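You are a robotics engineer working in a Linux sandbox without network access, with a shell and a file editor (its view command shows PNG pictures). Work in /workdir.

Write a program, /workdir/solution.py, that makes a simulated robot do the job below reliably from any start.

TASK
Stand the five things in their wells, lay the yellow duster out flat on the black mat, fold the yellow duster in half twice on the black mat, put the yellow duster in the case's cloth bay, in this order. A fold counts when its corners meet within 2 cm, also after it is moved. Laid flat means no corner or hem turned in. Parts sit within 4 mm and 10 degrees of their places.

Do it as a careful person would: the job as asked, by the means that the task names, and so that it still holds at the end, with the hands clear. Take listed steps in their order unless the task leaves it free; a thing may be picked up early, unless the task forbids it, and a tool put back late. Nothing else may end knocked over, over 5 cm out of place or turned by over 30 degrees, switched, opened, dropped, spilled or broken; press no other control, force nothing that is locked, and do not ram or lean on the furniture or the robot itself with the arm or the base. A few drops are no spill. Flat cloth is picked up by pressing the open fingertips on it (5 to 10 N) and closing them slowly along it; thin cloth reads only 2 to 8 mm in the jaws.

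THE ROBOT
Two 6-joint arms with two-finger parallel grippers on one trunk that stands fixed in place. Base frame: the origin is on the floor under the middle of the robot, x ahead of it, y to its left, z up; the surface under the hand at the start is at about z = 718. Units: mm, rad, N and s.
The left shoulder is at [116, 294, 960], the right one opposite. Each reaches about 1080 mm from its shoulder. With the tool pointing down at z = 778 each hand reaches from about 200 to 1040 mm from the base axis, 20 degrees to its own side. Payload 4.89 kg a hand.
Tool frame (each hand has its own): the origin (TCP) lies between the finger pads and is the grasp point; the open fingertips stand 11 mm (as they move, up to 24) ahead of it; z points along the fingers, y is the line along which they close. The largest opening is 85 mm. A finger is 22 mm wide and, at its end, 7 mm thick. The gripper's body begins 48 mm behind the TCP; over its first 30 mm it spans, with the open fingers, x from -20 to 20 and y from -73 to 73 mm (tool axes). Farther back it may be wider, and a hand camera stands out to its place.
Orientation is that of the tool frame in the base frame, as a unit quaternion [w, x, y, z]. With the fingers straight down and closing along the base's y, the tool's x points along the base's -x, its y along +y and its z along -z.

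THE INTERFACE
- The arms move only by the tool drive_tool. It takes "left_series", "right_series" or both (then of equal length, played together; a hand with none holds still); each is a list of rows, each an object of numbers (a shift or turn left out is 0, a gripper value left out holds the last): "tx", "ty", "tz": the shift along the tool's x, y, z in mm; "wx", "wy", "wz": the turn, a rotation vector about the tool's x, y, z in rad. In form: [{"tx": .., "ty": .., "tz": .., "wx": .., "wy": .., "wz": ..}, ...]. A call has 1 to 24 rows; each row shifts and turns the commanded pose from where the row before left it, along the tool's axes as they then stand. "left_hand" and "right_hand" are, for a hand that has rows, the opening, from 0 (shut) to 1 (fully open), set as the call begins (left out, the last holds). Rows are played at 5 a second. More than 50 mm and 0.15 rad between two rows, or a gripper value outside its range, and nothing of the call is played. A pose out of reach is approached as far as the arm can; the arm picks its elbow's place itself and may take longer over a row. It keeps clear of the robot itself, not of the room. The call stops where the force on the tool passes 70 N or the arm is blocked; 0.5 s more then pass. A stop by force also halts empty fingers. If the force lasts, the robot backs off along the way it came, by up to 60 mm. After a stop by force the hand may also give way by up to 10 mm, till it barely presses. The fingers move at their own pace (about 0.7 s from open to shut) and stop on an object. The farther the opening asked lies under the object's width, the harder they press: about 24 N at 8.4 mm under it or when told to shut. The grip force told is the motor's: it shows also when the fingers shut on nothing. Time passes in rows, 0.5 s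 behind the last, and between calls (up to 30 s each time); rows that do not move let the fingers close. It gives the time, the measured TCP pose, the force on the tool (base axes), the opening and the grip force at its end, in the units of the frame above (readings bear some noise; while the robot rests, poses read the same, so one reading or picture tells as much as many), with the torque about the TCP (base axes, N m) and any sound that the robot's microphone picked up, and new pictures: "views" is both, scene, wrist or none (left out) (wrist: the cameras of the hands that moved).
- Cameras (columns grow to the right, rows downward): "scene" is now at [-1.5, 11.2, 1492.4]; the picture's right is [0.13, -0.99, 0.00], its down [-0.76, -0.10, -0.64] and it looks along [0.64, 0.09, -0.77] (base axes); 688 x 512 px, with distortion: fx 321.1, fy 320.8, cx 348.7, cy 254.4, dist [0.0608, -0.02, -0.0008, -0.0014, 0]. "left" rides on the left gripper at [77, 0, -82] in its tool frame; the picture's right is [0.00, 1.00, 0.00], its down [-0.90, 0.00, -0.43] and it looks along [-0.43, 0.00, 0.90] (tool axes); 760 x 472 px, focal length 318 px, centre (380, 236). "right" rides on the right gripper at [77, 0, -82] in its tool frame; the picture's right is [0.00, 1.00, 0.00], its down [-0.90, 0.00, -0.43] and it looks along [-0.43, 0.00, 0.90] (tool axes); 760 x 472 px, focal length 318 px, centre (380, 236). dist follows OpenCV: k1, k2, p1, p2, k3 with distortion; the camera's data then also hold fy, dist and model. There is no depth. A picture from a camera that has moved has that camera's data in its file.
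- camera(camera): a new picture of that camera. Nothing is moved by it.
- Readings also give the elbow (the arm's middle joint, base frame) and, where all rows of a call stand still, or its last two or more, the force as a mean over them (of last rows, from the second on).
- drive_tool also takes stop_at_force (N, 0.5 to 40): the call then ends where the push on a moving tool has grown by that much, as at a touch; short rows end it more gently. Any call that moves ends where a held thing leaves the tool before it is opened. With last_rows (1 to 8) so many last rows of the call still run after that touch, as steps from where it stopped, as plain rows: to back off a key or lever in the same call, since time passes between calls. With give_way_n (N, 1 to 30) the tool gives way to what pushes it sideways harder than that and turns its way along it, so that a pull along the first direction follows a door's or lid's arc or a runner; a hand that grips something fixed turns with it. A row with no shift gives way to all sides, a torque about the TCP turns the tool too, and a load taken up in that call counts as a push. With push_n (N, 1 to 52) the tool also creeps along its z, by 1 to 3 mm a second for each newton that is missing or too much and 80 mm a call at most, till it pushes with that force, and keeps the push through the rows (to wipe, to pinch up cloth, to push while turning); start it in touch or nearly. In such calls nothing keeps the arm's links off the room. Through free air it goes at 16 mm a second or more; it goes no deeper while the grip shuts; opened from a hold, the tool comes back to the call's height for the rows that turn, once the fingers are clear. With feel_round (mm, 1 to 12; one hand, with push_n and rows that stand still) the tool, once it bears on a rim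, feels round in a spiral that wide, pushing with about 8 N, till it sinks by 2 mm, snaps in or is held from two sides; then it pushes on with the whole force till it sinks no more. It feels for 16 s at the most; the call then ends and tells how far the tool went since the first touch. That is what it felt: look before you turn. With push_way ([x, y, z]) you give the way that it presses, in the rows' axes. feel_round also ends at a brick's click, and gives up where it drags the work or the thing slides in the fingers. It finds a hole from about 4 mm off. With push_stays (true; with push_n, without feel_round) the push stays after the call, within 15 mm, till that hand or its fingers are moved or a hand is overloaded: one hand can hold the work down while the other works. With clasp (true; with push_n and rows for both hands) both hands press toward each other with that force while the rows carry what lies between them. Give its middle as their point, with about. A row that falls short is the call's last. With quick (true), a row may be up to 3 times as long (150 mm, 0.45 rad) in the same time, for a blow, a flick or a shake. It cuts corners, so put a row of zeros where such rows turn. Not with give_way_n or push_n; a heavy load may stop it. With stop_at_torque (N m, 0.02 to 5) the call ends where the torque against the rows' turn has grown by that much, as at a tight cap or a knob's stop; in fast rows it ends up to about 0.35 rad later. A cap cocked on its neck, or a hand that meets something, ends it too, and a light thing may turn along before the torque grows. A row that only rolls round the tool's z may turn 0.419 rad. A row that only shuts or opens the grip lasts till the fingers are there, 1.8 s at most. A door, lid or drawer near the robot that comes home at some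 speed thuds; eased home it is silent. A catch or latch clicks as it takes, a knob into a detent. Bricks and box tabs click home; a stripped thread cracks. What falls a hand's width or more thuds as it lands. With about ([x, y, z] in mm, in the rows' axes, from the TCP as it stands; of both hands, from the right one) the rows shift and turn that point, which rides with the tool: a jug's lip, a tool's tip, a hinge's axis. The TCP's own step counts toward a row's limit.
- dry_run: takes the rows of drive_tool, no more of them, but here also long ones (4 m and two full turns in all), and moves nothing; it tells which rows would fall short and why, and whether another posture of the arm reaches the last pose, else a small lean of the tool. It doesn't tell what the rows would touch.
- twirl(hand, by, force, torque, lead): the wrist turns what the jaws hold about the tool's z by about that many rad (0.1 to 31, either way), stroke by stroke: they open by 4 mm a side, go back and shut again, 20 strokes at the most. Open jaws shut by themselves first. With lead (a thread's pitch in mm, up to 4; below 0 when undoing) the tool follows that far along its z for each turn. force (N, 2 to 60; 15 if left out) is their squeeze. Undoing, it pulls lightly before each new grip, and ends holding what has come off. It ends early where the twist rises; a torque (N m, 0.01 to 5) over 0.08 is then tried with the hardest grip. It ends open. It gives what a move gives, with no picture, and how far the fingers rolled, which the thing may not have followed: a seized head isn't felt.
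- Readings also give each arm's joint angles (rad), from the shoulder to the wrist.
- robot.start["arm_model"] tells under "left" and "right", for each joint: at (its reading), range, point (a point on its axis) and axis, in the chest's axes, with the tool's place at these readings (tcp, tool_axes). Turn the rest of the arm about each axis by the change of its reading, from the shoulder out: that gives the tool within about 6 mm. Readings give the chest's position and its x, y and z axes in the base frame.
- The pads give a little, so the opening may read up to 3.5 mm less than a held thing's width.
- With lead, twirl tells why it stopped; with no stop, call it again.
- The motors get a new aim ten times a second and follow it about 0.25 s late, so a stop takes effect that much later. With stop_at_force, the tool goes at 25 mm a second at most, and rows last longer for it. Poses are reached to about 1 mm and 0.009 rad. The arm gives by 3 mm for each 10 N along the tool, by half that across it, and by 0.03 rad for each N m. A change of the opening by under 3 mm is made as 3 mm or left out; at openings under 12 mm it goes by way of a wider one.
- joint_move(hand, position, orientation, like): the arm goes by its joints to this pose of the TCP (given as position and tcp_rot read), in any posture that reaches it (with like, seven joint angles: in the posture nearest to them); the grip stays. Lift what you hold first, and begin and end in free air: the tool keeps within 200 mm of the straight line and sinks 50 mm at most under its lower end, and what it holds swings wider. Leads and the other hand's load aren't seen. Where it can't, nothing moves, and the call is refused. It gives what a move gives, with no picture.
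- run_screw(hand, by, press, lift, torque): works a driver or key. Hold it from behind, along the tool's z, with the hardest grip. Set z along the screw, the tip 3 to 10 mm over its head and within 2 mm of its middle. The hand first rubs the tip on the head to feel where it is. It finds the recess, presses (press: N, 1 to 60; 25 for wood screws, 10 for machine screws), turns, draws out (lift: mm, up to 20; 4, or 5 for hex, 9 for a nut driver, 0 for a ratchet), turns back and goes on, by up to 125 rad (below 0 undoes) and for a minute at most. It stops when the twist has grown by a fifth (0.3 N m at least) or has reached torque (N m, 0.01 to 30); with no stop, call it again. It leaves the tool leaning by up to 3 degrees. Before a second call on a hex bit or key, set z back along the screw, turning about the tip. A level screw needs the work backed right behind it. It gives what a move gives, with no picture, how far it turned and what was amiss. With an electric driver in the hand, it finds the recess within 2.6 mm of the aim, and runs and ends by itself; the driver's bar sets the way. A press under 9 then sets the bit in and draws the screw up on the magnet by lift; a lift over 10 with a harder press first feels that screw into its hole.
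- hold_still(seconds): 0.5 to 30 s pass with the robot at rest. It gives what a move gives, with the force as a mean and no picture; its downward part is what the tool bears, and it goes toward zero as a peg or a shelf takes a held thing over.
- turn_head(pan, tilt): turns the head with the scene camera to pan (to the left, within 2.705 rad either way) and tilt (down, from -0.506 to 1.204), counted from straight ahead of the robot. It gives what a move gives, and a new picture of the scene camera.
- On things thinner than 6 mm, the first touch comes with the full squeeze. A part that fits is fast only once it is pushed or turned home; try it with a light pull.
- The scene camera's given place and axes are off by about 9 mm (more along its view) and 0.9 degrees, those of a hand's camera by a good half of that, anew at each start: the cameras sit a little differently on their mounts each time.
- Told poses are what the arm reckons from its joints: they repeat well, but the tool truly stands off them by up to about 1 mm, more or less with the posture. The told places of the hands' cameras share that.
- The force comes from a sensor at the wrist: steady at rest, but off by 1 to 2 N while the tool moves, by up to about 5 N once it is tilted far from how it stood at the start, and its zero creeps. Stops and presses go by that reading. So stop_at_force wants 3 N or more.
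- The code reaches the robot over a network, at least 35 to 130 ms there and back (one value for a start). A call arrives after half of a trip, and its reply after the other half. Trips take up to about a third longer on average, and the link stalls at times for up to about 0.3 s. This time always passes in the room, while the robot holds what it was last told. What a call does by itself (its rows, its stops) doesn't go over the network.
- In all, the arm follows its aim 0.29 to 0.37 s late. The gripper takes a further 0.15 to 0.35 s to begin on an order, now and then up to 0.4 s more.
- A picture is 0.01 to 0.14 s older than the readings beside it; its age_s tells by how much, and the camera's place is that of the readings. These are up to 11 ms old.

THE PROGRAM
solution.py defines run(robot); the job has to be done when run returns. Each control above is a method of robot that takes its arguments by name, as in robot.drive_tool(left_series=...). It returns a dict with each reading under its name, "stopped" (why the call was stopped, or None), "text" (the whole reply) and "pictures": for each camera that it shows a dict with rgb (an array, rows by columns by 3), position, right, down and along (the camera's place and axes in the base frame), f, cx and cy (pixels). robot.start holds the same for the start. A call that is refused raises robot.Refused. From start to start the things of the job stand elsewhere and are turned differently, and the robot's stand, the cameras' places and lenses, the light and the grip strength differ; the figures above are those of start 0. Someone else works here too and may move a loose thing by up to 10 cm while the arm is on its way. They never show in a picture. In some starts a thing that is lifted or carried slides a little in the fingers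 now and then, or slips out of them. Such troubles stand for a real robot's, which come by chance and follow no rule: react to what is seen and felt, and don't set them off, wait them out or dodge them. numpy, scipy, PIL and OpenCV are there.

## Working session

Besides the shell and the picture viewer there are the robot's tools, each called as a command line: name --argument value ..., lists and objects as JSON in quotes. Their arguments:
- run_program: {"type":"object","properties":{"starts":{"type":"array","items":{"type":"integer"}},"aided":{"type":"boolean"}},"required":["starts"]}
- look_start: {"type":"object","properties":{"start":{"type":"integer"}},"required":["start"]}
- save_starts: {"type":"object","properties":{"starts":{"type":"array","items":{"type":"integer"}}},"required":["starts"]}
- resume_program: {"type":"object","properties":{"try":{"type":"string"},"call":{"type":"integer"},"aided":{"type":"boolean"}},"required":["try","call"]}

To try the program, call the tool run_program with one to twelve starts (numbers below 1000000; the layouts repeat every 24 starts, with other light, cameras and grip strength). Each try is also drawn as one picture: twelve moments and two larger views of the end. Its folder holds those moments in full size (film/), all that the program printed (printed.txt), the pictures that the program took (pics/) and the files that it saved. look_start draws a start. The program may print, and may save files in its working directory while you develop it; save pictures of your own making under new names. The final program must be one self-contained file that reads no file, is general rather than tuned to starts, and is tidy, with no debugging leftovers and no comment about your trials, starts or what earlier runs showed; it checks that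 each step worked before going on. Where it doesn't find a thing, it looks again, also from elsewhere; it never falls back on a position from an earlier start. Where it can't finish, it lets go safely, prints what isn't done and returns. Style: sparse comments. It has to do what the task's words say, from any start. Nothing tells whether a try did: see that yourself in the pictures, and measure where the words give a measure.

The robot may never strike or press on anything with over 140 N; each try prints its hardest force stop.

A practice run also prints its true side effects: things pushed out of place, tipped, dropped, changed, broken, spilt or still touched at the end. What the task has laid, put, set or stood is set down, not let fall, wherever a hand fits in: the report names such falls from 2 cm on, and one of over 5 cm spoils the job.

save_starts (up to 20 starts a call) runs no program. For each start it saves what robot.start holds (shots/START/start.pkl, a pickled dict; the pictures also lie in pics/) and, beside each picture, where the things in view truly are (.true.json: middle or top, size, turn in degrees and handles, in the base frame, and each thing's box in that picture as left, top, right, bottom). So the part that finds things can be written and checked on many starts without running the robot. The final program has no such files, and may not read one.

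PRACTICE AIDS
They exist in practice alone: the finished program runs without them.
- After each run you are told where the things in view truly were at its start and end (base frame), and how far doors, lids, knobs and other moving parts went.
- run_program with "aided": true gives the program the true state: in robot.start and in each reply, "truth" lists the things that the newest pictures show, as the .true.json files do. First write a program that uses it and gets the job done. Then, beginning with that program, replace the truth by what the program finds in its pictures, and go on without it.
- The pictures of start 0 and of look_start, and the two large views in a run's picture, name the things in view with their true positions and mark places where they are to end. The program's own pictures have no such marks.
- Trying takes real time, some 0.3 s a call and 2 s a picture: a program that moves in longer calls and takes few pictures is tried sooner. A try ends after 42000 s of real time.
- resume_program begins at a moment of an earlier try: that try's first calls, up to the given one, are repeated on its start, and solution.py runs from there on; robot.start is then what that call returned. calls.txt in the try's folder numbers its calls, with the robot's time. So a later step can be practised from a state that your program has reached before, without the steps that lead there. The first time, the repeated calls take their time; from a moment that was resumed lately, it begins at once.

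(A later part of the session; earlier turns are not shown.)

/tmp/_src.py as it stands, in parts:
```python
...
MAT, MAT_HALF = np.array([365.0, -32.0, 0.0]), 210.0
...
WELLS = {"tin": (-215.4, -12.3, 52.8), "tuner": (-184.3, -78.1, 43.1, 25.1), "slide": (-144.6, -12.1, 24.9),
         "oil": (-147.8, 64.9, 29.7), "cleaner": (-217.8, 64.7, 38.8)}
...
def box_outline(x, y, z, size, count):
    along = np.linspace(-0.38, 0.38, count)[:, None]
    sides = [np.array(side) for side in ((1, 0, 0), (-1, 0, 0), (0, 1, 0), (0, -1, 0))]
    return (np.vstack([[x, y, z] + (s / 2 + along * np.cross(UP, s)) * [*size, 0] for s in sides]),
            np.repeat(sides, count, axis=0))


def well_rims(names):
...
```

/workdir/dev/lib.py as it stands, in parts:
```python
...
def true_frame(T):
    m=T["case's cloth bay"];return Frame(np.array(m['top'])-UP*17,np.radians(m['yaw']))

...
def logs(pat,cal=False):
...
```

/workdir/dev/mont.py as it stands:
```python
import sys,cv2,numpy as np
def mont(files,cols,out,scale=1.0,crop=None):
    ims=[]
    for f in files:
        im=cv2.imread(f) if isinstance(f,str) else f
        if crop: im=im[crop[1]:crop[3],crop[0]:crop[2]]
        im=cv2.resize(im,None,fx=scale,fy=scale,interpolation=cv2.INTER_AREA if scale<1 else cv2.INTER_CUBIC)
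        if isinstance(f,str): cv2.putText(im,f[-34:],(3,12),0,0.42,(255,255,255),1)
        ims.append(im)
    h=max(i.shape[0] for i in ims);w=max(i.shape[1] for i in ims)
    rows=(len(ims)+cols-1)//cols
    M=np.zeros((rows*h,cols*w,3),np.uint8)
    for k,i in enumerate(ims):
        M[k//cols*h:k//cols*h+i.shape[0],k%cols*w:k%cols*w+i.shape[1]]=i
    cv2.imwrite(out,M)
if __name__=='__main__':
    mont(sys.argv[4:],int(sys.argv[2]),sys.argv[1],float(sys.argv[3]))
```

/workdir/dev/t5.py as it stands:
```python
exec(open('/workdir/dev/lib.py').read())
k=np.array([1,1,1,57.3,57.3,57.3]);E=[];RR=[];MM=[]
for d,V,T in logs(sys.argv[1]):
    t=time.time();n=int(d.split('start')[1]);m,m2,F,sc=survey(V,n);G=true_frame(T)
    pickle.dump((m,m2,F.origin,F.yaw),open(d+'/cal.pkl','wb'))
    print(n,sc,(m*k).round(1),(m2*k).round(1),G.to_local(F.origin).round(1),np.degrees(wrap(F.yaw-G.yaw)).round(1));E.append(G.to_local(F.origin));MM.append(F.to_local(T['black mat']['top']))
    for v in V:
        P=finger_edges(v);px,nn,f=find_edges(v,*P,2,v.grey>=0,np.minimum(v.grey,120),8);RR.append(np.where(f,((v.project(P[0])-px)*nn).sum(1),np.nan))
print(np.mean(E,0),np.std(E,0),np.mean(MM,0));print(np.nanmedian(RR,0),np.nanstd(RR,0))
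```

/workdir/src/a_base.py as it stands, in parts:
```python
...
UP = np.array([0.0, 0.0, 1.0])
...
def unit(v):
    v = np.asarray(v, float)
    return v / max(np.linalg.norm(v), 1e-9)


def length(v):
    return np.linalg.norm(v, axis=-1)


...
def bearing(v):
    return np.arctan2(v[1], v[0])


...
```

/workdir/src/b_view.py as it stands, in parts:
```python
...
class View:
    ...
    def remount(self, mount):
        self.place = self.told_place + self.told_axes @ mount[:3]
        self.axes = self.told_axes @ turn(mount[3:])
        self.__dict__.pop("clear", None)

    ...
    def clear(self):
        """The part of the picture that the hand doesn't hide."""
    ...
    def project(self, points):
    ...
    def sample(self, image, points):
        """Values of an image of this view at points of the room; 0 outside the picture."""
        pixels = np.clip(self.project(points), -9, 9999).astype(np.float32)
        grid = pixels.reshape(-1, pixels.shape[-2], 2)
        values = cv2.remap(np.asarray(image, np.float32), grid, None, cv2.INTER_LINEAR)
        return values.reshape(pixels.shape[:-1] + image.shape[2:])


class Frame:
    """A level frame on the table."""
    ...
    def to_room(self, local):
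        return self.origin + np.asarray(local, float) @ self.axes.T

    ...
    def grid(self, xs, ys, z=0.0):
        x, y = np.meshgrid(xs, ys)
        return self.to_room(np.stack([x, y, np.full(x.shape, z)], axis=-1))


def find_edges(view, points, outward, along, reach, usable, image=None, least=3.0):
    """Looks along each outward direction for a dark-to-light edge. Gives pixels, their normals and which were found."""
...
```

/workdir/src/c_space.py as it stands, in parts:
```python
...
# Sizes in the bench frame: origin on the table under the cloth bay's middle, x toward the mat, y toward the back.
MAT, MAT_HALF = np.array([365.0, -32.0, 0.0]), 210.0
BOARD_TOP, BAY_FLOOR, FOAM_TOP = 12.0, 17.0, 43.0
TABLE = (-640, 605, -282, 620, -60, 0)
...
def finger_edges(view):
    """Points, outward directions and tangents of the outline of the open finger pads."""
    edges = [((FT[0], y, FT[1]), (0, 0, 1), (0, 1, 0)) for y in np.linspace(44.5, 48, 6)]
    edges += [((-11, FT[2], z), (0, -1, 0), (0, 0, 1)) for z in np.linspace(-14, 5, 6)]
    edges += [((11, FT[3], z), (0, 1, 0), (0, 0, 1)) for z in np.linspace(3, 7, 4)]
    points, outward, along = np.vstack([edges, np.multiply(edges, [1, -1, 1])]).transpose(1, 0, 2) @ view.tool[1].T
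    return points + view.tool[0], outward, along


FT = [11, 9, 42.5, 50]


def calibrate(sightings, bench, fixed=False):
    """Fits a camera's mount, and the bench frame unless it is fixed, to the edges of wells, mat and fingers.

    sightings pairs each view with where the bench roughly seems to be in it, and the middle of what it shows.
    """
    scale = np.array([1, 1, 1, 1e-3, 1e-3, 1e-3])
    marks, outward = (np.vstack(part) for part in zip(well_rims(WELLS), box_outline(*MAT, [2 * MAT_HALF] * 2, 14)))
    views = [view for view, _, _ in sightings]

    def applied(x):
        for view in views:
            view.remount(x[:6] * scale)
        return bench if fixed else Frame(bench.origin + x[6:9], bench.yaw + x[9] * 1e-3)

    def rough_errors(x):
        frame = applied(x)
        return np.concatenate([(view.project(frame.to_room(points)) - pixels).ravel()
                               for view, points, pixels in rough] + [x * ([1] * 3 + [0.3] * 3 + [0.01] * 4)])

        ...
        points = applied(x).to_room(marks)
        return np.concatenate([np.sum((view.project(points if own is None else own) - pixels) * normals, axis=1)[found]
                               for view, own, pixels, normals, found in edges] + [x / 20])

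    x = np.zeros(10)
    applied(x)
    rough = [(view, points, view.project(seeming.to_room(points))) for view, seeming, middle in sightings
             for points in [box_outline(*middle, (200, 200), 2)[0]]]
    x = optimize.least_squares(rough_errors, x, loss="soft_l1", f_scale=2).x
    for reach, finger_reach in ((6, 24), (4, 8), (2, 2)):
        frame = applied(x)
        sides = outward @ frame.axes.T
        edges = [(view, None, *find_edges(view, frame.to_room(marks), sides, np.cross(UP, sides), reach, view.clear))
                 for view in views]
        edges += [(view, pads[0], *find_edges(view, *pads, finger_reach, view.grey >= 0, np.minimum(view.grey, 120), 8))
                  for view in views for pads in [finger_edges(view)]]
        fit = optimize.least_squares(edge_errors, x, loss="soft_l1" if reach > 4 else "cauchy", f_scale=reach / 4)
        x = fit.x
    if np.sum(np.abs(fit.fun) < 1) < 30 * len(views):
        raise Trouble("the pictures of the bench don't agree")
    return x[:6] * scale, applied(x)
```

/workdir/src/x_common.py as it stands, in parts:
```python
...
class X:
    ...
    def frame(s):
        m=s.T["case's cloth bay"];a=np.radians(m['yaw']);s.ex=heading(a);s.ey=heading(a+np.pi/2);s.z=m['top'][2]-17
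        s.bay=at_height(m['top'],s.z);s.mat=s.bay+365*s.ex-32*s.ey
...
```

```bash
cd /workdir && python3 - <<'EOF'
s=open('src/c_space.py').read()
s=s.replace("finger_reach, view.grey >= 0, np.minimum(view.grey, 120), 8))","finger_reach, steady >= 0, steady, 8))")
s=s.replace("((6, 24), (4, 8), (2, 2))","((6, 30), (6, 30), (4, 8), (2, 2))")
s=s.replace("    views = [view for view, _, _ in sightings]\n","    views = [view for view, _, _ in sightings]\n    steady = np.mean([np.minimum(view.grey, 140) for view in views], axis=0)\n")
open('src/c_space.py','w').write(s)
EOF
sed -i 's/for v in V:/for v in V[2:]:/; s/np.minimum(v.grey,120)/np.mean([np.minimum(u.grey,140) for u in V[2:]],0)/; s/print(n,sc,/print(n,/' dev/t5.py; python3 dev/t5.py '019*'
cat > dev/t6.py <<'EOF'
exec(open('/workdir/dev/lib.py').read())
ims=[]
for d,V,T,F in logs('019_start?',True):
  for VV in (V[2:],V[:2]):
    v=VV[0];g=np.mean([np.minimum(u.grey,140) for u in VV],0)*1.8
    im=np.dstack([g,g,np.where(v.clear,g,g*.7+70)]).astype(np.uint8)
    for u in v.project(finger_edges(v)[0]): im[int(round(u[1])),int(round(u[0]))]=0,255,0
    ims.append(im[250:])
mont(ims,2,'/workdir/dev/m1.png')
EOF
python3 dev/t6.py
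```

```text
1 [-1.  -1.5  5.3 -0.1  0.3  0. ] [-0.2  1.7  7.9 -0.3  0.2 -0.1] [-0.6 -1.2 -1.1] -0.5
2 [-3.4  1.3  1.6 -0.   0.3  0.3] [-5.7 -0.5 12.7 -0.  -0.   0. ] [ 0.3  0.2 -1.9] 0.4
3 [ -1.3   5.4 -14.8   0.3   0.1  -0.4] [-2.6  2.  -8.2 -0.6 -0.1  0.1] [-0.3  0.5  2.8] 0.4
5 [-2.  -2.3 -9.6 -0.1  0.4 -0.5] [ 0.2 -0.5 10.5  0.3  0.2 -0.3] [ 0.4 -0.1 -2.5] -0.4
10 [-2.4 -2.6 10.9 -0.1 -0.2  0.5] [ 1.1  0.1  6.9 -0.1  0.4 -0.1] [ 0.2 -0.7 -1.3] 0.3
11 [ 1.1  5.8 -2.4 -0.  -0.   0.1] [ 1.2 -5.5 -7.  -0.3  0.   0.4] [-1.4  0.1 -2.3] 0.0
14 [ 3.2  3.8 -7.9 -0.7  0.1 -0.3] [ 0.4 -3.1 -8.1  0.2  0.   0.3] [-0.5  0.1  0.2] -0.0
16 [-0.5  4.6 -0.6 -0.1  0.4  0.2] [-3.5  1.9  4.9  0.1  0.2 -0.1] [-0.3 -0.1 -2.3] -0.4
19 [-2.7 -6.3  9.3 -0.3 -0.  -0. ] [ 1.9  1.4  2.  -0.3  0.1  0.2] [ 0.   0.3 -0.9] -0.1
21 [-1.3 -2.9  8.8  0.1  0.1  0.3] [-0.6 -2.2 -7.4 -0.1 -0.9  0.3] [-1.2 -1.2  0.1] 0.3
22 [-2.6  2.2  2.   0.4 -0.3 -0.3] [ 1.5  3.1  8.6  0.2 -0.2 -0.3] [-0.6  0.5 -2.1] 0.0
23 [ 0.1 -0.9 -0.3 -0.3  0.1 -0.1] [ 2.9 -2.3 10.6  0.3  0.4 -0. ] [-0.4 -0.7 -1.7] 0.1
[-0.36 -0.19 -1.09] [0.53 0.57 1.44] [365.46 -32.59   1.09]
[ 0.25  0.25  0.25  0.25  0.12  0.    0.25  0.25  0.25  0.25  0.25  0.5   0.5   0.87  1.    1.    0.   -0.25 -0.25 -0.25 -0.25 -0.25  0.5   0.5   0.5   0.5   0.5   0.5
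  0.5   0.5   0.5   0.5 ] [0.49 0.46 0.47 0.49 0.49 0.51 0.55 0.55 0.56 0.5  0.5  0.52 0.72 0.75 0.7  0.69 0.47 0.41 0.46 0.44 0.45 0.48 0.63 0.54 0.59 0.51 0.58 0.55 0.6  0.52 0.57 0.58]
```

View /workdir/dev/m1.png

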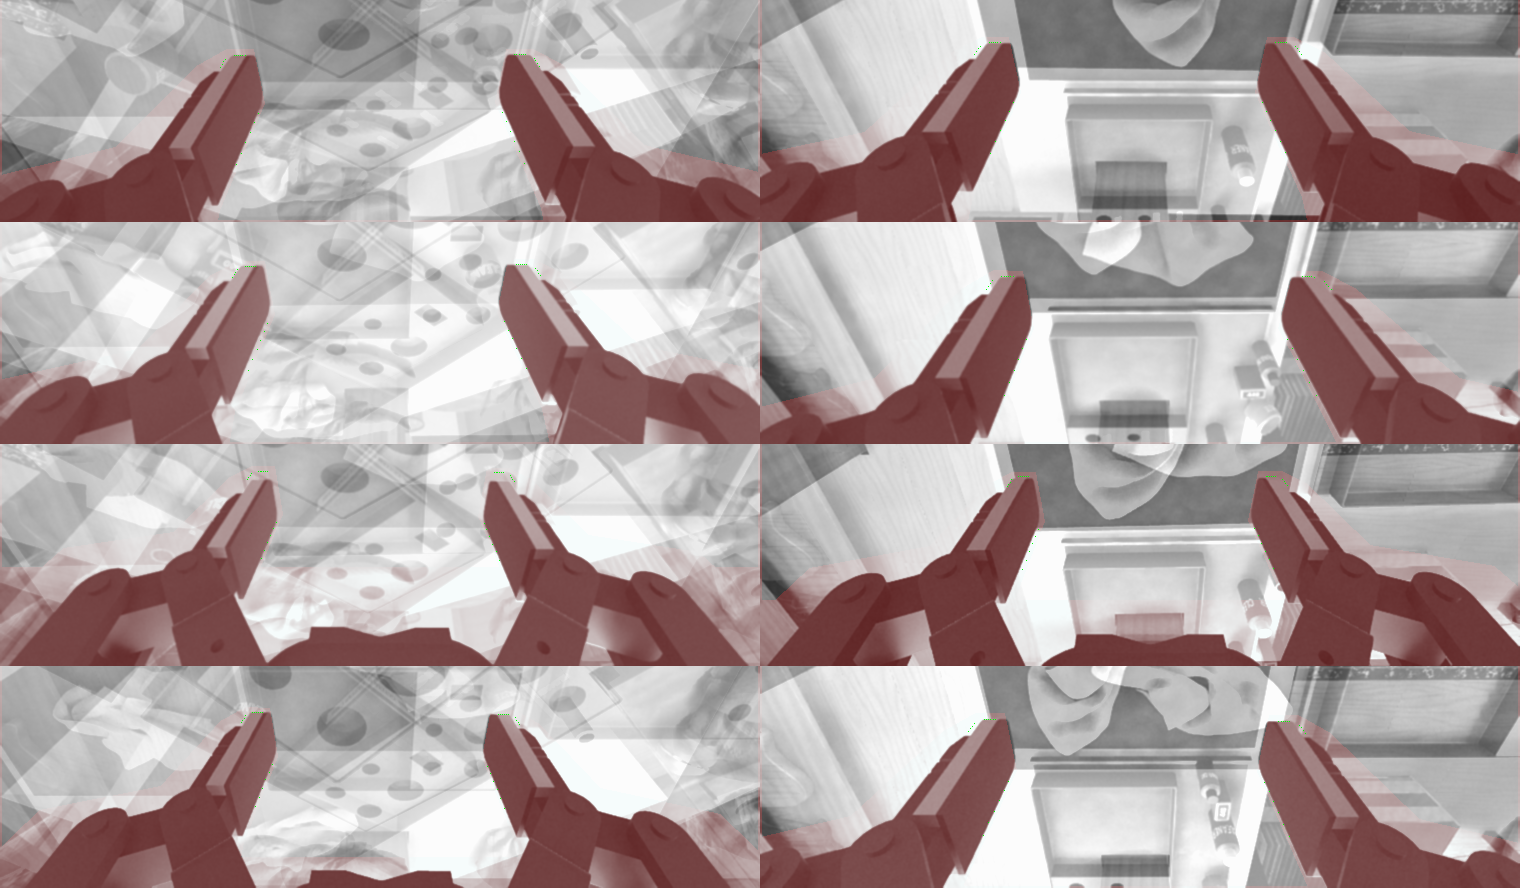

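```bash
cd /workdir && cat > dev/t7.py <<'EOF'
exec(open('/workdir/dev/lib.py').read())
sc=np.array([1,1,1,1e-3,1e-3,1e-3]);O=[]
for d,V,T,F in logs('019*',True):
    m=pickle.load(open(d+'/cal.pkl','rb'))[0];V=V[2:];z=true_frame(T).origin[2]
    W,WN=well_rims(WELLS);M,MN=box_outline(*MAT,[420,420],14);N=np.vstack([WN,MN])@F.axes.T
    E=[find_edges(v,F.to_room(np.vstack([W,M])),N,np.cross(UP,N),3,v.clear) for v in V]
    def res(x):
        G=Frame([F.origin[0]+x[6],F.origin[1]+x[7],z],F.yaw+x[8]*1e-3);P=G.to_room(np.vstack([W+UP*x[9],M+[x[10],x[11],0]]));r=[]
        for v,(px,n,f) in zip(V,E): v.remount(x[:6]*sc);r.append(((v.project(P)-px)*n).sum(1)[f])
        return np.concatenate(r)
    o=optimize.least_squares(res,np.r_[m/sc,np.zeros(6)],loss='cauchy',f_scale=.7);res(o.x)
    v=V[0];g=np.mean([np.minimum(u.grey,140) for u in V],0);P,N,A=finger_edges(v);out=[]
    for a,b in ((0,6),(6,12),(12,16),(16,22),(22,28),(28,32)):
        px,n,f=find_edges(v,P[a:b],N[a:b],A[a:b],12,g>=0,g,8);r=((px-v.project(P[a:b]))*n).sum(1)/((v.project(P[a:b]+N[a:b])-v.project(P[a:b]))*n).sum(1);out.append(np.median(r[f]))
    print(d[-3:],o.x[:3],o.x[9:],o.fun.std().round(2),np.array(out),v.opening);O.append(np.r_[o.x[9:],out])
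print(np.nanmean(O,0),np.nanstd(O,0))
EOF
python3 dev/t7.py
```

```text
rt1 [-0.83 -0.86  4.51] [-0.31  0.43  0.44] 0.29 [-1.49 -0.91 -0.49 -1.35  0.04 -1.26] 85.2
rt2 [-2.55  2.22  0.48] [-0.74  0.68  0.47] 0.27 [-1.63 -0.81 -1.03 -1.7  -0.41 -1.26] 85.1
rt3 [ -0.95   3.1  -12.53] [-0.37  0.73  0.21] 0.21 [-1.9  -0.65  0.52 -2.24 -0.41 -1.01] 85.0
rt5 [ -1.79  -1.46 -11.85] [-0.14  0.27  0.46] 0.26 [-2.35 -0.35 -1.16 -2.26 -0.15 -1.09] 85.2
t10 [-1.97 -2.39 10.4 ] [-1.1   0.39  0.17] 0.26 [-0.49 -0.17 -0.91 -0.25 -0.87 -0.19] 85.2
t11 [ 1.22  7.28 -4.61] [0.13 0.69 0.77] 0.3 [-3.54 -0.8  -1.07 -3.29  0.38 -2.05] 85.3
t14 [ 3.85  2.87 -7.38] [-0.81  0.68  0.32] 0.23 [-1.8  -0.89 -0.68 -1.8  -0.1  -1.24] 85.3
t16 [-0.03  5.85 -2.41] [-0.47  1.01  0.5 ] 0.3 [-2.9   0.   -1.59 -2.25 -0.62 -0.83] 85.3
t19 [-2.56 -6.16  8.55] [-0.63  0.5   0.19] 0.21 [-0.24 -0.46 -0.88 -0.24 -0.42 -0.78] 85.2
t21 [-1.52 -3.21  9.05] [-0.64  0.36  0.46] 0.28 [ 1.11 -1.12  0.    0.98 -0.54 -0.46] 85.3
t22 [-2.25  3.07 -0.01] [-0.23  0.7   0.4 ] 0.35 [-1.64 -0.83 -0.77 -2.1   0.   -1.44] 85.3
t23 [-0.01 -0.42 -1.57] [-0.54  0.51  0.5 ] 0.29 [-1.17 -0.23 -1.07 -1.17 -0.38 -0.83] 85.1
[-0.49  0.58  0.41 -1.5  -0.6  -0.76 -1.47 -0.29 -1.04] [0.32 0.2  0.16 1.18 0.34 0.53 1.11 0.32 0.46]
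```

```bash
cd /workdir && python3 - <<'EOF'
s=open('src/c_space.py').read()
s=s.replace("FT = [11, 9, 42.5, 50]\n\n\n","").replace("FT[0]","11").replace("FT[1]","7.5").replace("FT[2]","42.9").replace("FT[3]","49.1").replace("np.linspace(3, 7, 4)","np.linspace(2, 6, 4)").replace("np.linspace(44.5, 48, 6)","np.linspace(44.5, 47.8, 6)")
s=s.replace("[365.0, -32.0, 0.0]","[365.6, -31.6, 0.0]").replace("17.0, 43.0","17.0, 42.5")
open('src/c_space.py','w').write(s)
EOF
python3 dev/t5.py '019*' | tail -16
cat > dev/t6.py <<'EOF'
exec(open('/workdir/dev/lib.py').read())
ims=[]
for d,V,T,F in logs('019*',True):
  for nm,vs in (('brass slide',(2,3,5)),('fret paste tin',(2,3,5))):
    for i in vs:
        v=V[i];u=v.project(np.array(T[nm]['centre']))
        ims.append(cv2.resize(cv2.getRectSubPix(v.rgb[...,::-1].copy(),(100,100),tuple(map(float,u))),None,fx=1.5,fy=1.5,interpolation=cv2.INTER_CUBIC))
mont(ims,12,'/workdir/dev/m1.png')
EOF
python3 dev/t6.py
```

```text
1 [-1.3 -0.7  4.3 -0.   0.3  0. ] [ 0.2  2.2  6.4 -0.2  0.1 -0.2] [-0.3 -1.3  0.2] -0.6
2 [-2.6  2.1  0.6  0.   0.2  0.2] [-5.9 -0.1 11.  -0.   0.  -0. ] [ 0.  -0.1 -0.3] 0.4
3 [ -0.7   1.7 -10.9   0.1   0.   -0.3] [-2.1  1.8 -6.1 -0.4 -0.   0.2] [-0.6  0.3 -1.7] 0.3
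5 [ -1.9  -1.9 -11.5  -0.1   0.4  -0.5] [ 0.3 -0.2  8.2  0.3  0.2 -0.3] [ 0.5 -0.4 -0.3] -0.5
10 [-1.8 -1.8 10.  -0.1 -0.3  0.4] [ 0.4  0.9  5.8 -0.   0.4 -0.2] [-0.  -0.9  0.2] 0.3
11 [ 0.8  6.5 -3.9 -0.  -0.   0.1] [ 0.6 -4.6 -8.1 -0.3  0.1  0.4] [-1.1 -0.1 -0.5] -0.0
14 [ 4.2 -4.5  4.5 -0.7 -0.1 -0.2] [ 2.3 -4.7  2.8  0.8 -0.1  0.4] [ -0.1  -1.3 -14. ] -0.2
16 [ 0.1  5.3 -1.7 -0.1  0.3  0.2] [-3.4  2.2  3.   0.1  0.2 -0. ] [-0.5 -0.4 -0.6] -0.4
19 [-2.5 -5.7  7.8 -0.3 -0.1 -0. ] [ 1.3  2.3  0.6 -0.2  0.2  0.2] [ 0.1 -0.1  0.7] -0.2
21 [-1.8 -2.   7.8  0.2  0.1  0.4] [-0.6 -1.3 -8.6 -0.  -1.1  0.4] [-1.1 -1.3  1.3] 0.3
22 [-2.5  2.6  0.2  0.4 -0.3 -0.3] [ 1.6  3.5  6.3  0.2 -0.2 -0.3] [-0.3  0.1 -0.2] -0.1
23 [ 0.2 -0.3 -1.8 -0.3  0.1 -0.1] [ 3.  -2.   8.3  0.2  0.4  0. ] [-0.4 -0.9  0.2] 0.0
[-0.32 -0.53 -1.25] [0.45 0.55 3.9 ] [365.46 -31.84   1.25]
[ 0.25  0.    0.    0.    0.    0.    0.25  0.12  0.25  0.25  0.25  0.25  0.25  0.25  0.25  0.25  0.25 -0.25 -0.25 -0.25 -0.25 -0.25  0.    0.    0.    0.    0.    0.
  0.25  0.25  0.    0.  ] [0.52 0.71 0.6  0.47 0.48 0.46 0.62 0.62 0.61 0.59 0.61 0.54 0.73 0.69 0.65 0.53 0.57 0.52 0.43 0.46 0.44 0.4  0.47 0.5  0.48 0.49 0.46 0.43 0.52 0.52 0.51 0.5 ]
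```

View /workdir/dev/m1.png

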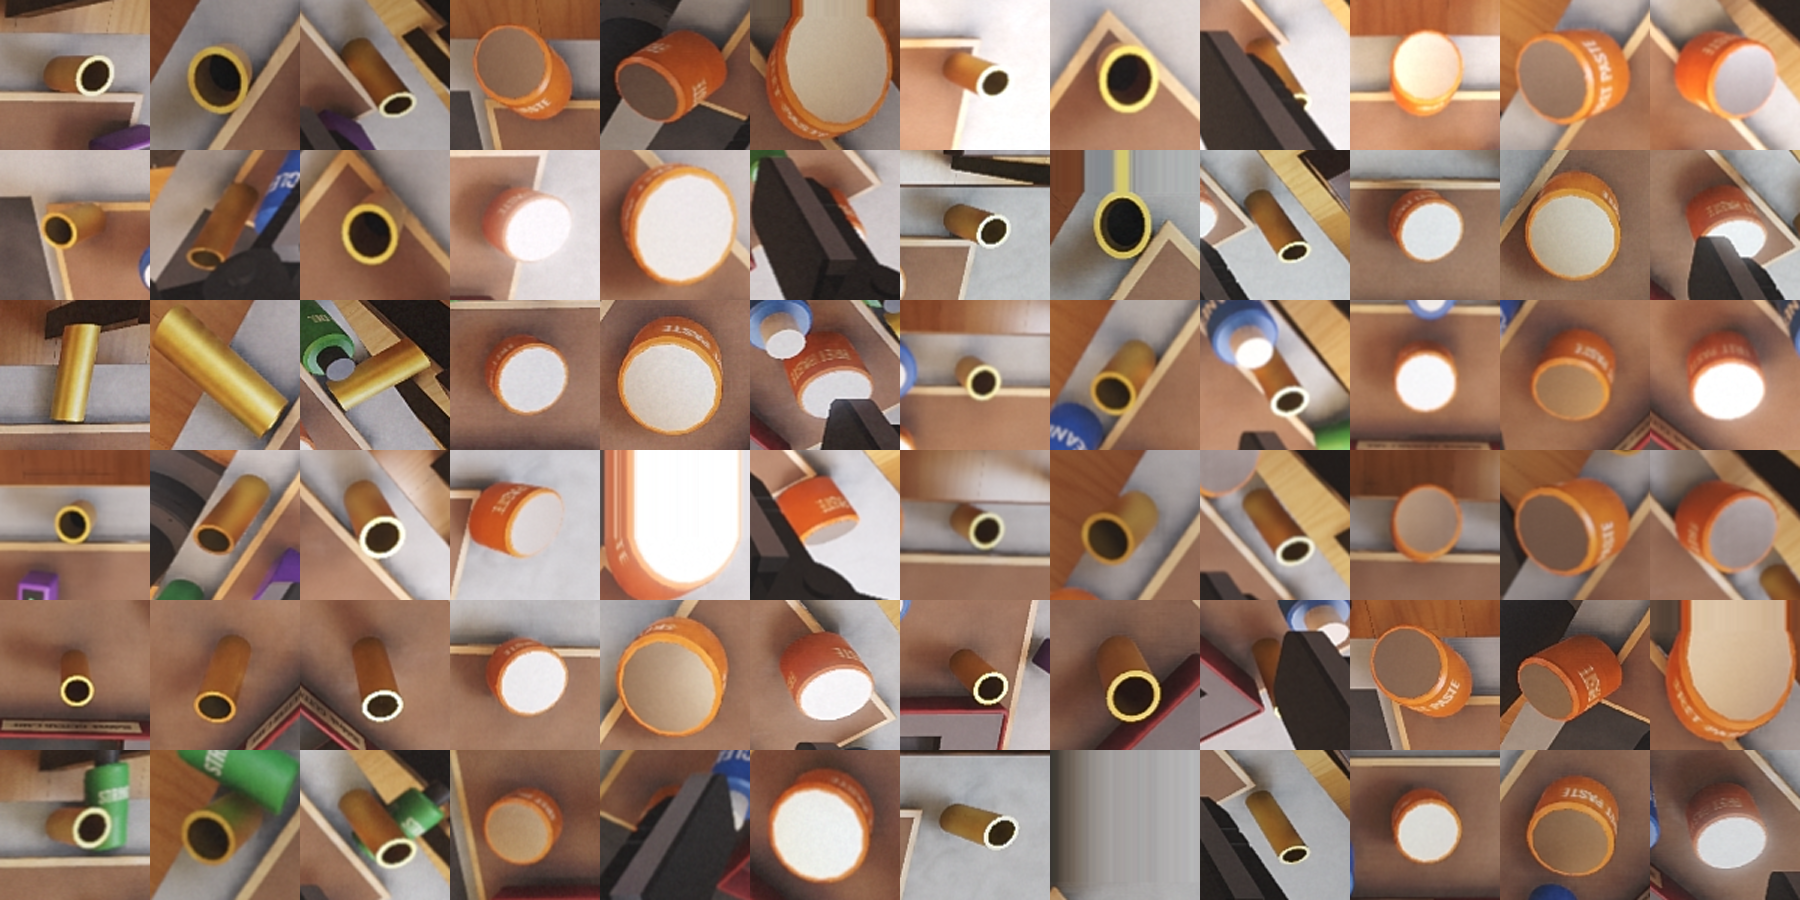

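```bash
cd /workdir && python3 - <<'EOF'
s=open('src/c_space.py').read()
s=s.replace('''def calibrate(''','''def spot_fingers(view, steady):
    """Points on the pads' outline, and the pixels at which they stand out most from the background."""
    points, outward, _ = finger_edges(view)
    ticks = np.arange(-16, 16.1, 1.25)
    shifts = np.array(list(itertools.product(ticks, ticks, ticks * 1.4))) @ view.axes.T
    outer, inner = (view.sample(steady, points + outward * side + shifts[:, None]) for side in (1.2, -1.2))
    return points, view.project(points + shifts[np.minimum(outer - inner, 40).sum(axis=1).argmax()])


def calibrate(''')
s=s.replace('''    x = optimize.least_squares(rough_errors''','''    rough.append((views[0], *spot_fingers(views[0], steady)))
    x = optimize.least_squares(rough_errors''')
s=s.replace("for reach, finger_reach in ((6, 30), (6, 30), (4, 8), (2, 2))","for reach in (7, 4, 2)").replace("finger_reach","reach").replace("[1] * 3 + [0.3] * 3 + [0.01] * 4","[0.2] * 6 + [0.01] * 4")
open('src/c_space.py','w').write(s)
EOF
python3 dev/t5.py '019*' | head -13
cat > dev/t6.py <<'EOF'
exec(open('/workdir/dev/lib.py').read())
ims=[]
for n,nm in ((14,'gloss cleaner bottle'),(22,'string oil bottle'),(11,'string oil bottle'),(21,'pocket tuner'),(2,'fret paste tin'),(5,'gloss cleaner bottle'),(5,'string oil bottle'),(5,'pocket tuner'),(22,'fret paste tin'),(10,'brass slide')):
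  for d,V,T,F in logs('019_start%d'%n,True):
    t=T[nm];c=np.array(t['centre'])
    if n==14:print(t)
    ax=UP if t['tilt']<30 else None
    def q(v):
        u=v.project(c).astype(int)
        if not(40<u[0]<720 and 25<u[1]<440) or not v.clear[u[1],u[0]]: return -1
        return (1 if ax is None else length(np.cross(unit(c-v.place),UP))**2)/length(c-v.place)
    v=max(V,key=q);dd=unit(c-v.place)
    e1=unit(np.cross(dd,UP));e2=-UP if ax is not None else -np.cross(UP,e1)
    g=np.arange(-60,60,1/3);X,Y=np.meshgrid(g,g)
    im=v.sample(v.rgb,c+X[...,None]*e1+Y[...,None]*e2)[...,::-1].astype(np.uint8).copy();im[::30,::30]=255;im[1::30,::30]=0
    ims.append(im)
mont(ims,5,'/workdir/dev/m1.png')
EOF
python3 dev/t6.py
```

```text
1 [0. 0. 0. 0. 0. 0.] [-0.8  1.1 -4.4 -0.  -0.2 -0.8] [-1.7  3.5 -1. ] 0.0
{'name': 'gloss cleaner bottle', 'centre': [602.0, 275.0, 746.0], 'size': [38.0, 38.0, 85.0], 'yaw': -42.0, 'tilt': 90, 'foot_top_z': [724.0, 768.0]}Traceback (most recent call last):
  File "/workdir/dev/t5.py", line 4, in <module>
    t=time.time();n=int(d.split('start')[1]);m,m2,F,sc=survey(V,n);G=true_frame(T)
                                                       ~~~~~~^^^^^
  File "<string>", line 42, in survey
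  File "/tmp/_src.py", line 480, in calibrate
    raise Trouble("the pictures of the bench don't agree")
Trouble: the pictures of the bench don't agree
```

View /workdir/dev/m1.png

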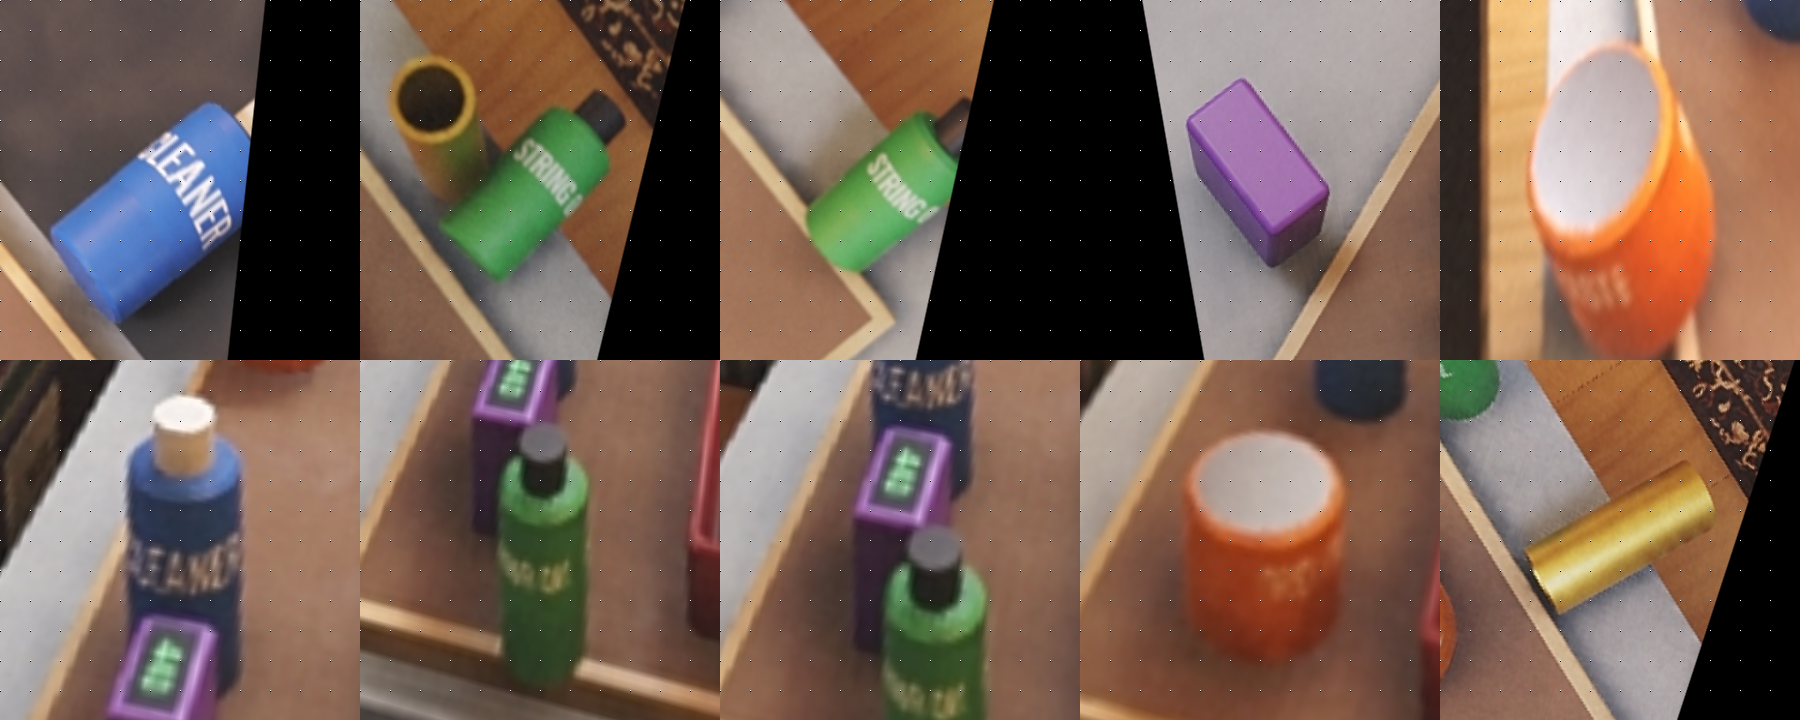

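```bash
cd /workdir && python3 - <<'EOF'
s=open('src/c_space.py').read()
s=s.replace("    rough.append((views[0], *spot_fingers(views[0], steady)))\n","    pad_points, pad_pixels = spot_fingers(views[0], steady)\n")
s=s.replace('''        return np.concatenate([(view.project(frame.to_room(points)) - pixels).ravel()
                               for view, points, pixels in rough] + [x * ([0.2] * 6 + [0.01] * 4)])''','''        errors = [view.project(frame.to_room(points)) - pixels for view, points, pixels in rough]
        return np.append(np.vstack(errors + [views[0].project(pad_points) - pad_pixels]), x * ([0.2] * 6 + [0.01] * 4))''')
open('src/c_space.py','w').write(s)
EOF
python3 dev/t5.py '019*' | head -13
cat > dev/t6.py <<'EOF'
exec(open('/workdir/dev/lib.py').read())
NM={'brass slide':(0,200,255),'fret paste tin':(0,80,255),'pocket tuner':(255,0,255),'gloss cleaner bottle':(255,100,0),'string oil bottle':(0,255,0)}
im=np.zeros((800,1600,3),np.uint8);rng=np.random.default_rng(0)
def put(c,col,o=0):
    l=np.log(c+12);a=l[:,0]-l[:,1];b=l[:,1]-l[:,2]
    im[np.clip(500-b*280,0,799).astype(int),o+np.clip(350+a*280,0,799).astype(int)]=col
for d,V,T,F in logs('019*',True):
    wb=np.median(V[2].sample(V[2].smooth,F.grid(np.arange(-200,0,10),np.arange(200,260,10))).reshape(-1,3),0);print(wb,end=' ');wb=wb.mean()/wb
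    for v in (V[2],V[3],V[5]):
        def S(P):
            k=v.sample(v.clear,P)>.5;return v.sample(v.smooth,P)[k]*wb
        put(S(F.to_room(rng.uniform([-280,-240,12],[140,-125,12],(600,3)))),(160,160,160),800)
        put(S(F.to_room(rng.uniform([-250,-114,44],[110,-113,44],(100,3)))),(0,0,255),800)
        put(S(F.to_room(rng.uniform([-280,-400,0],[140,-300,0],(300,3)))),(0,180,180),800)
        for nm,col in NM.items():
            t=T[nm];c=np.array(t['centre'])
            if t['tilt']>5: continue
            a=bearing(v.place-c)+rng.uniform(-.9,.9,100)
            if length((v.place-c)[:2])>90: put(S(c+np.c_[np.cos(a)*t['size'][1]/2,np.sin(a)*t['size'][1]/2,rng.uniform(-.35,.2,100)*t['size'][2]]),col)
for o in (0,800):
  for k in np.arange(-1,1.6,.5): im[int(500-k*280),o:o+800:4]=255;im[::4,o+int(350+k*280)]=255
cv2.imwrite('dev/m1.png',im)
EOF
python3 dev/t6.py
```

```text
1 [-1.3 -0.7  4.3 -0.   0.3  0. ] [ 0.2  2.3  6.4 -0.2  0.1 -0.2] [-0.3 -1.3  0.2] -0.6
2 [-2.5  2.1  0.6  0.   0.2  0.2] [-5.9 -0.1 11.1 -0.   0.  -0. ] [ 0.  -0.1 -0.3] 0.4
3 [ -1.1   2.9 -12.2   0.2   0.   -0.3] [-2.1  2.4 -7.5 -0.4 -0.1  0.2] [-0.4  0.3 -0.1] 0.3
5 [ -1.9  -1.9 -11.5  -0.1   0.4  -0.5] [ 0.3 -0.2  8.2  0.3  0.2 -0.3] [ 0.5 -0.4 -0.3] -0.5
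10 [-1.8 -1.8 10.  -0.1 -0.3  0.4] [ 0.4  0.9  5.8 -0.   0.4 -0.2] [-0.  -0.9  0.2] 0.3
11 [ 0.8  6.5 -3.8 -0.  -0.   0.1] [ 0.6 -4.6 -8.1 -0.3  0.1  0.4] [-1.1 -0.1 -0.5] -0.0
[190.22 178.36 172.73] [253.37 238.9  229.09] [221.1  208.09 203.48] [182.58 180.43 177.  ] [186.72 175.81 173.02] [216.45 204.22 194.59] [203.02 194.38 191.92] [177.14 168.42 165.12] [193.75 185.54 180.76] [206.26 191.68 186.17] [178.41 171.1  165.96] [174.21 168.05 163.44] Traceback (most recent call last):
  File "/workdir/dev/t5.py", line 4, in <module>
    t=time.time();n=int(d.split('start')[1]);m,m2,F,sc=survey(V,n);G=true_frame(T)
                                                       ~~~~~~^^^^^
  File "<string>", line 42, in survey
  File "/tmp/_src.py", line 480, in calibrate
    raise Trouble("the pictures of the bench don't agree")
Trouble: the pictures of the bench don't agree
```

View /workdir/dev/m1.png

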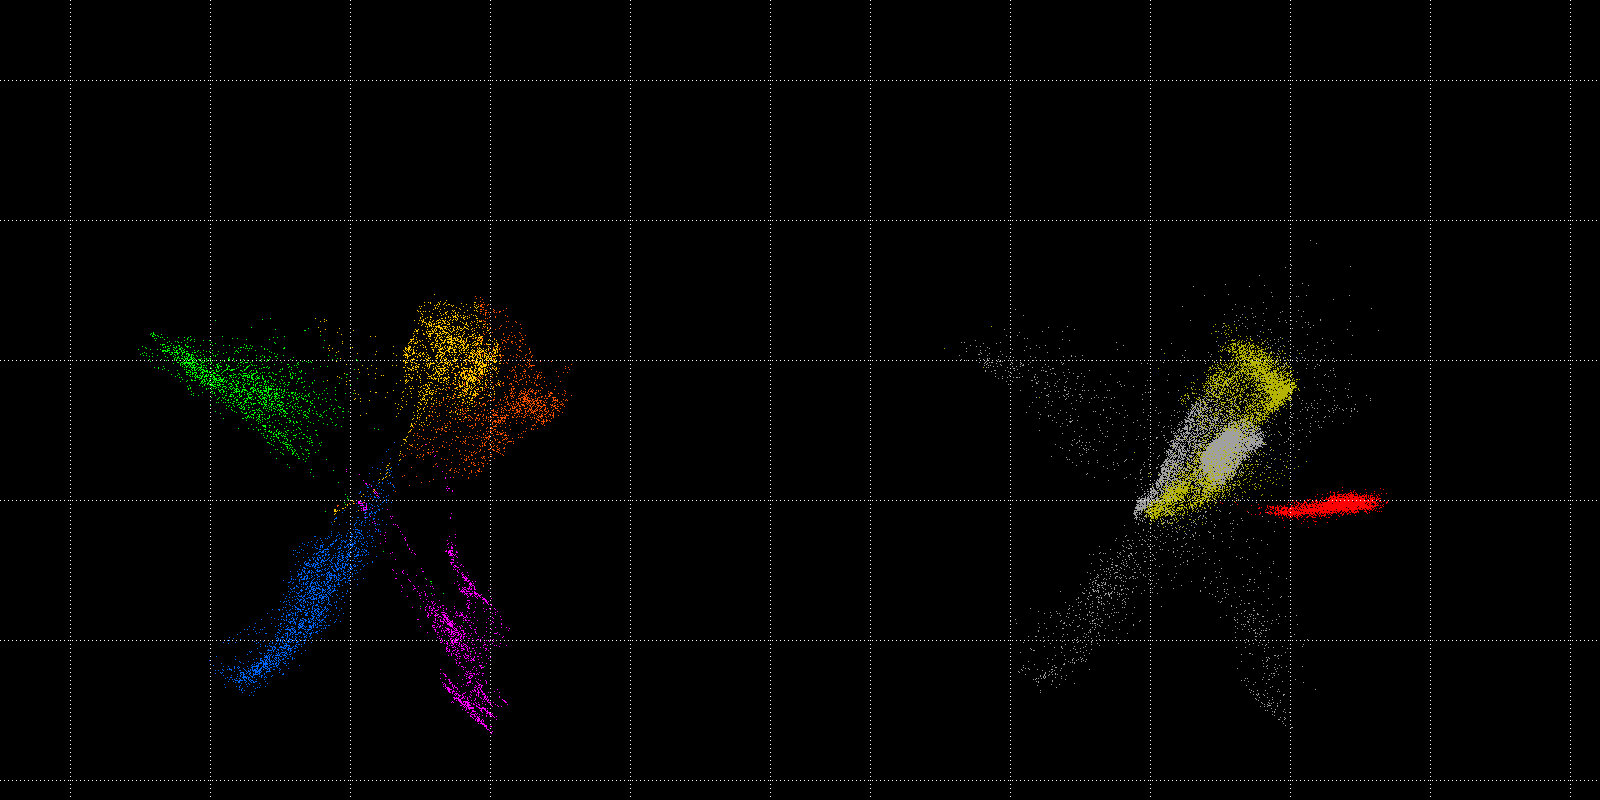

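```bash
cd /workdir && cat > dev/t6.py <<'EOF'
exec(open('/workdir/dev/lib.py').read())
ims=[]
for d,V,T in logs('019_start14'):
  for VV in (V[2:],V[:2]):
    v=VV[0];g=np.mean([np.minimum(u.grey,140) for u in VV],0)
    im=np.dstack([g*1.8]*3).astype(np.uint8)
    for u in spot_fingers(v,g)[1]: cv2.circle(im,(int(u[0]),int(u[1])),1,(0,0,255))
    ims.append(im[200:])
mont(ims,2,'/workdir/dev/m1.png')
EOF
python3 dev/t6.py
```

```text
(no output)
```

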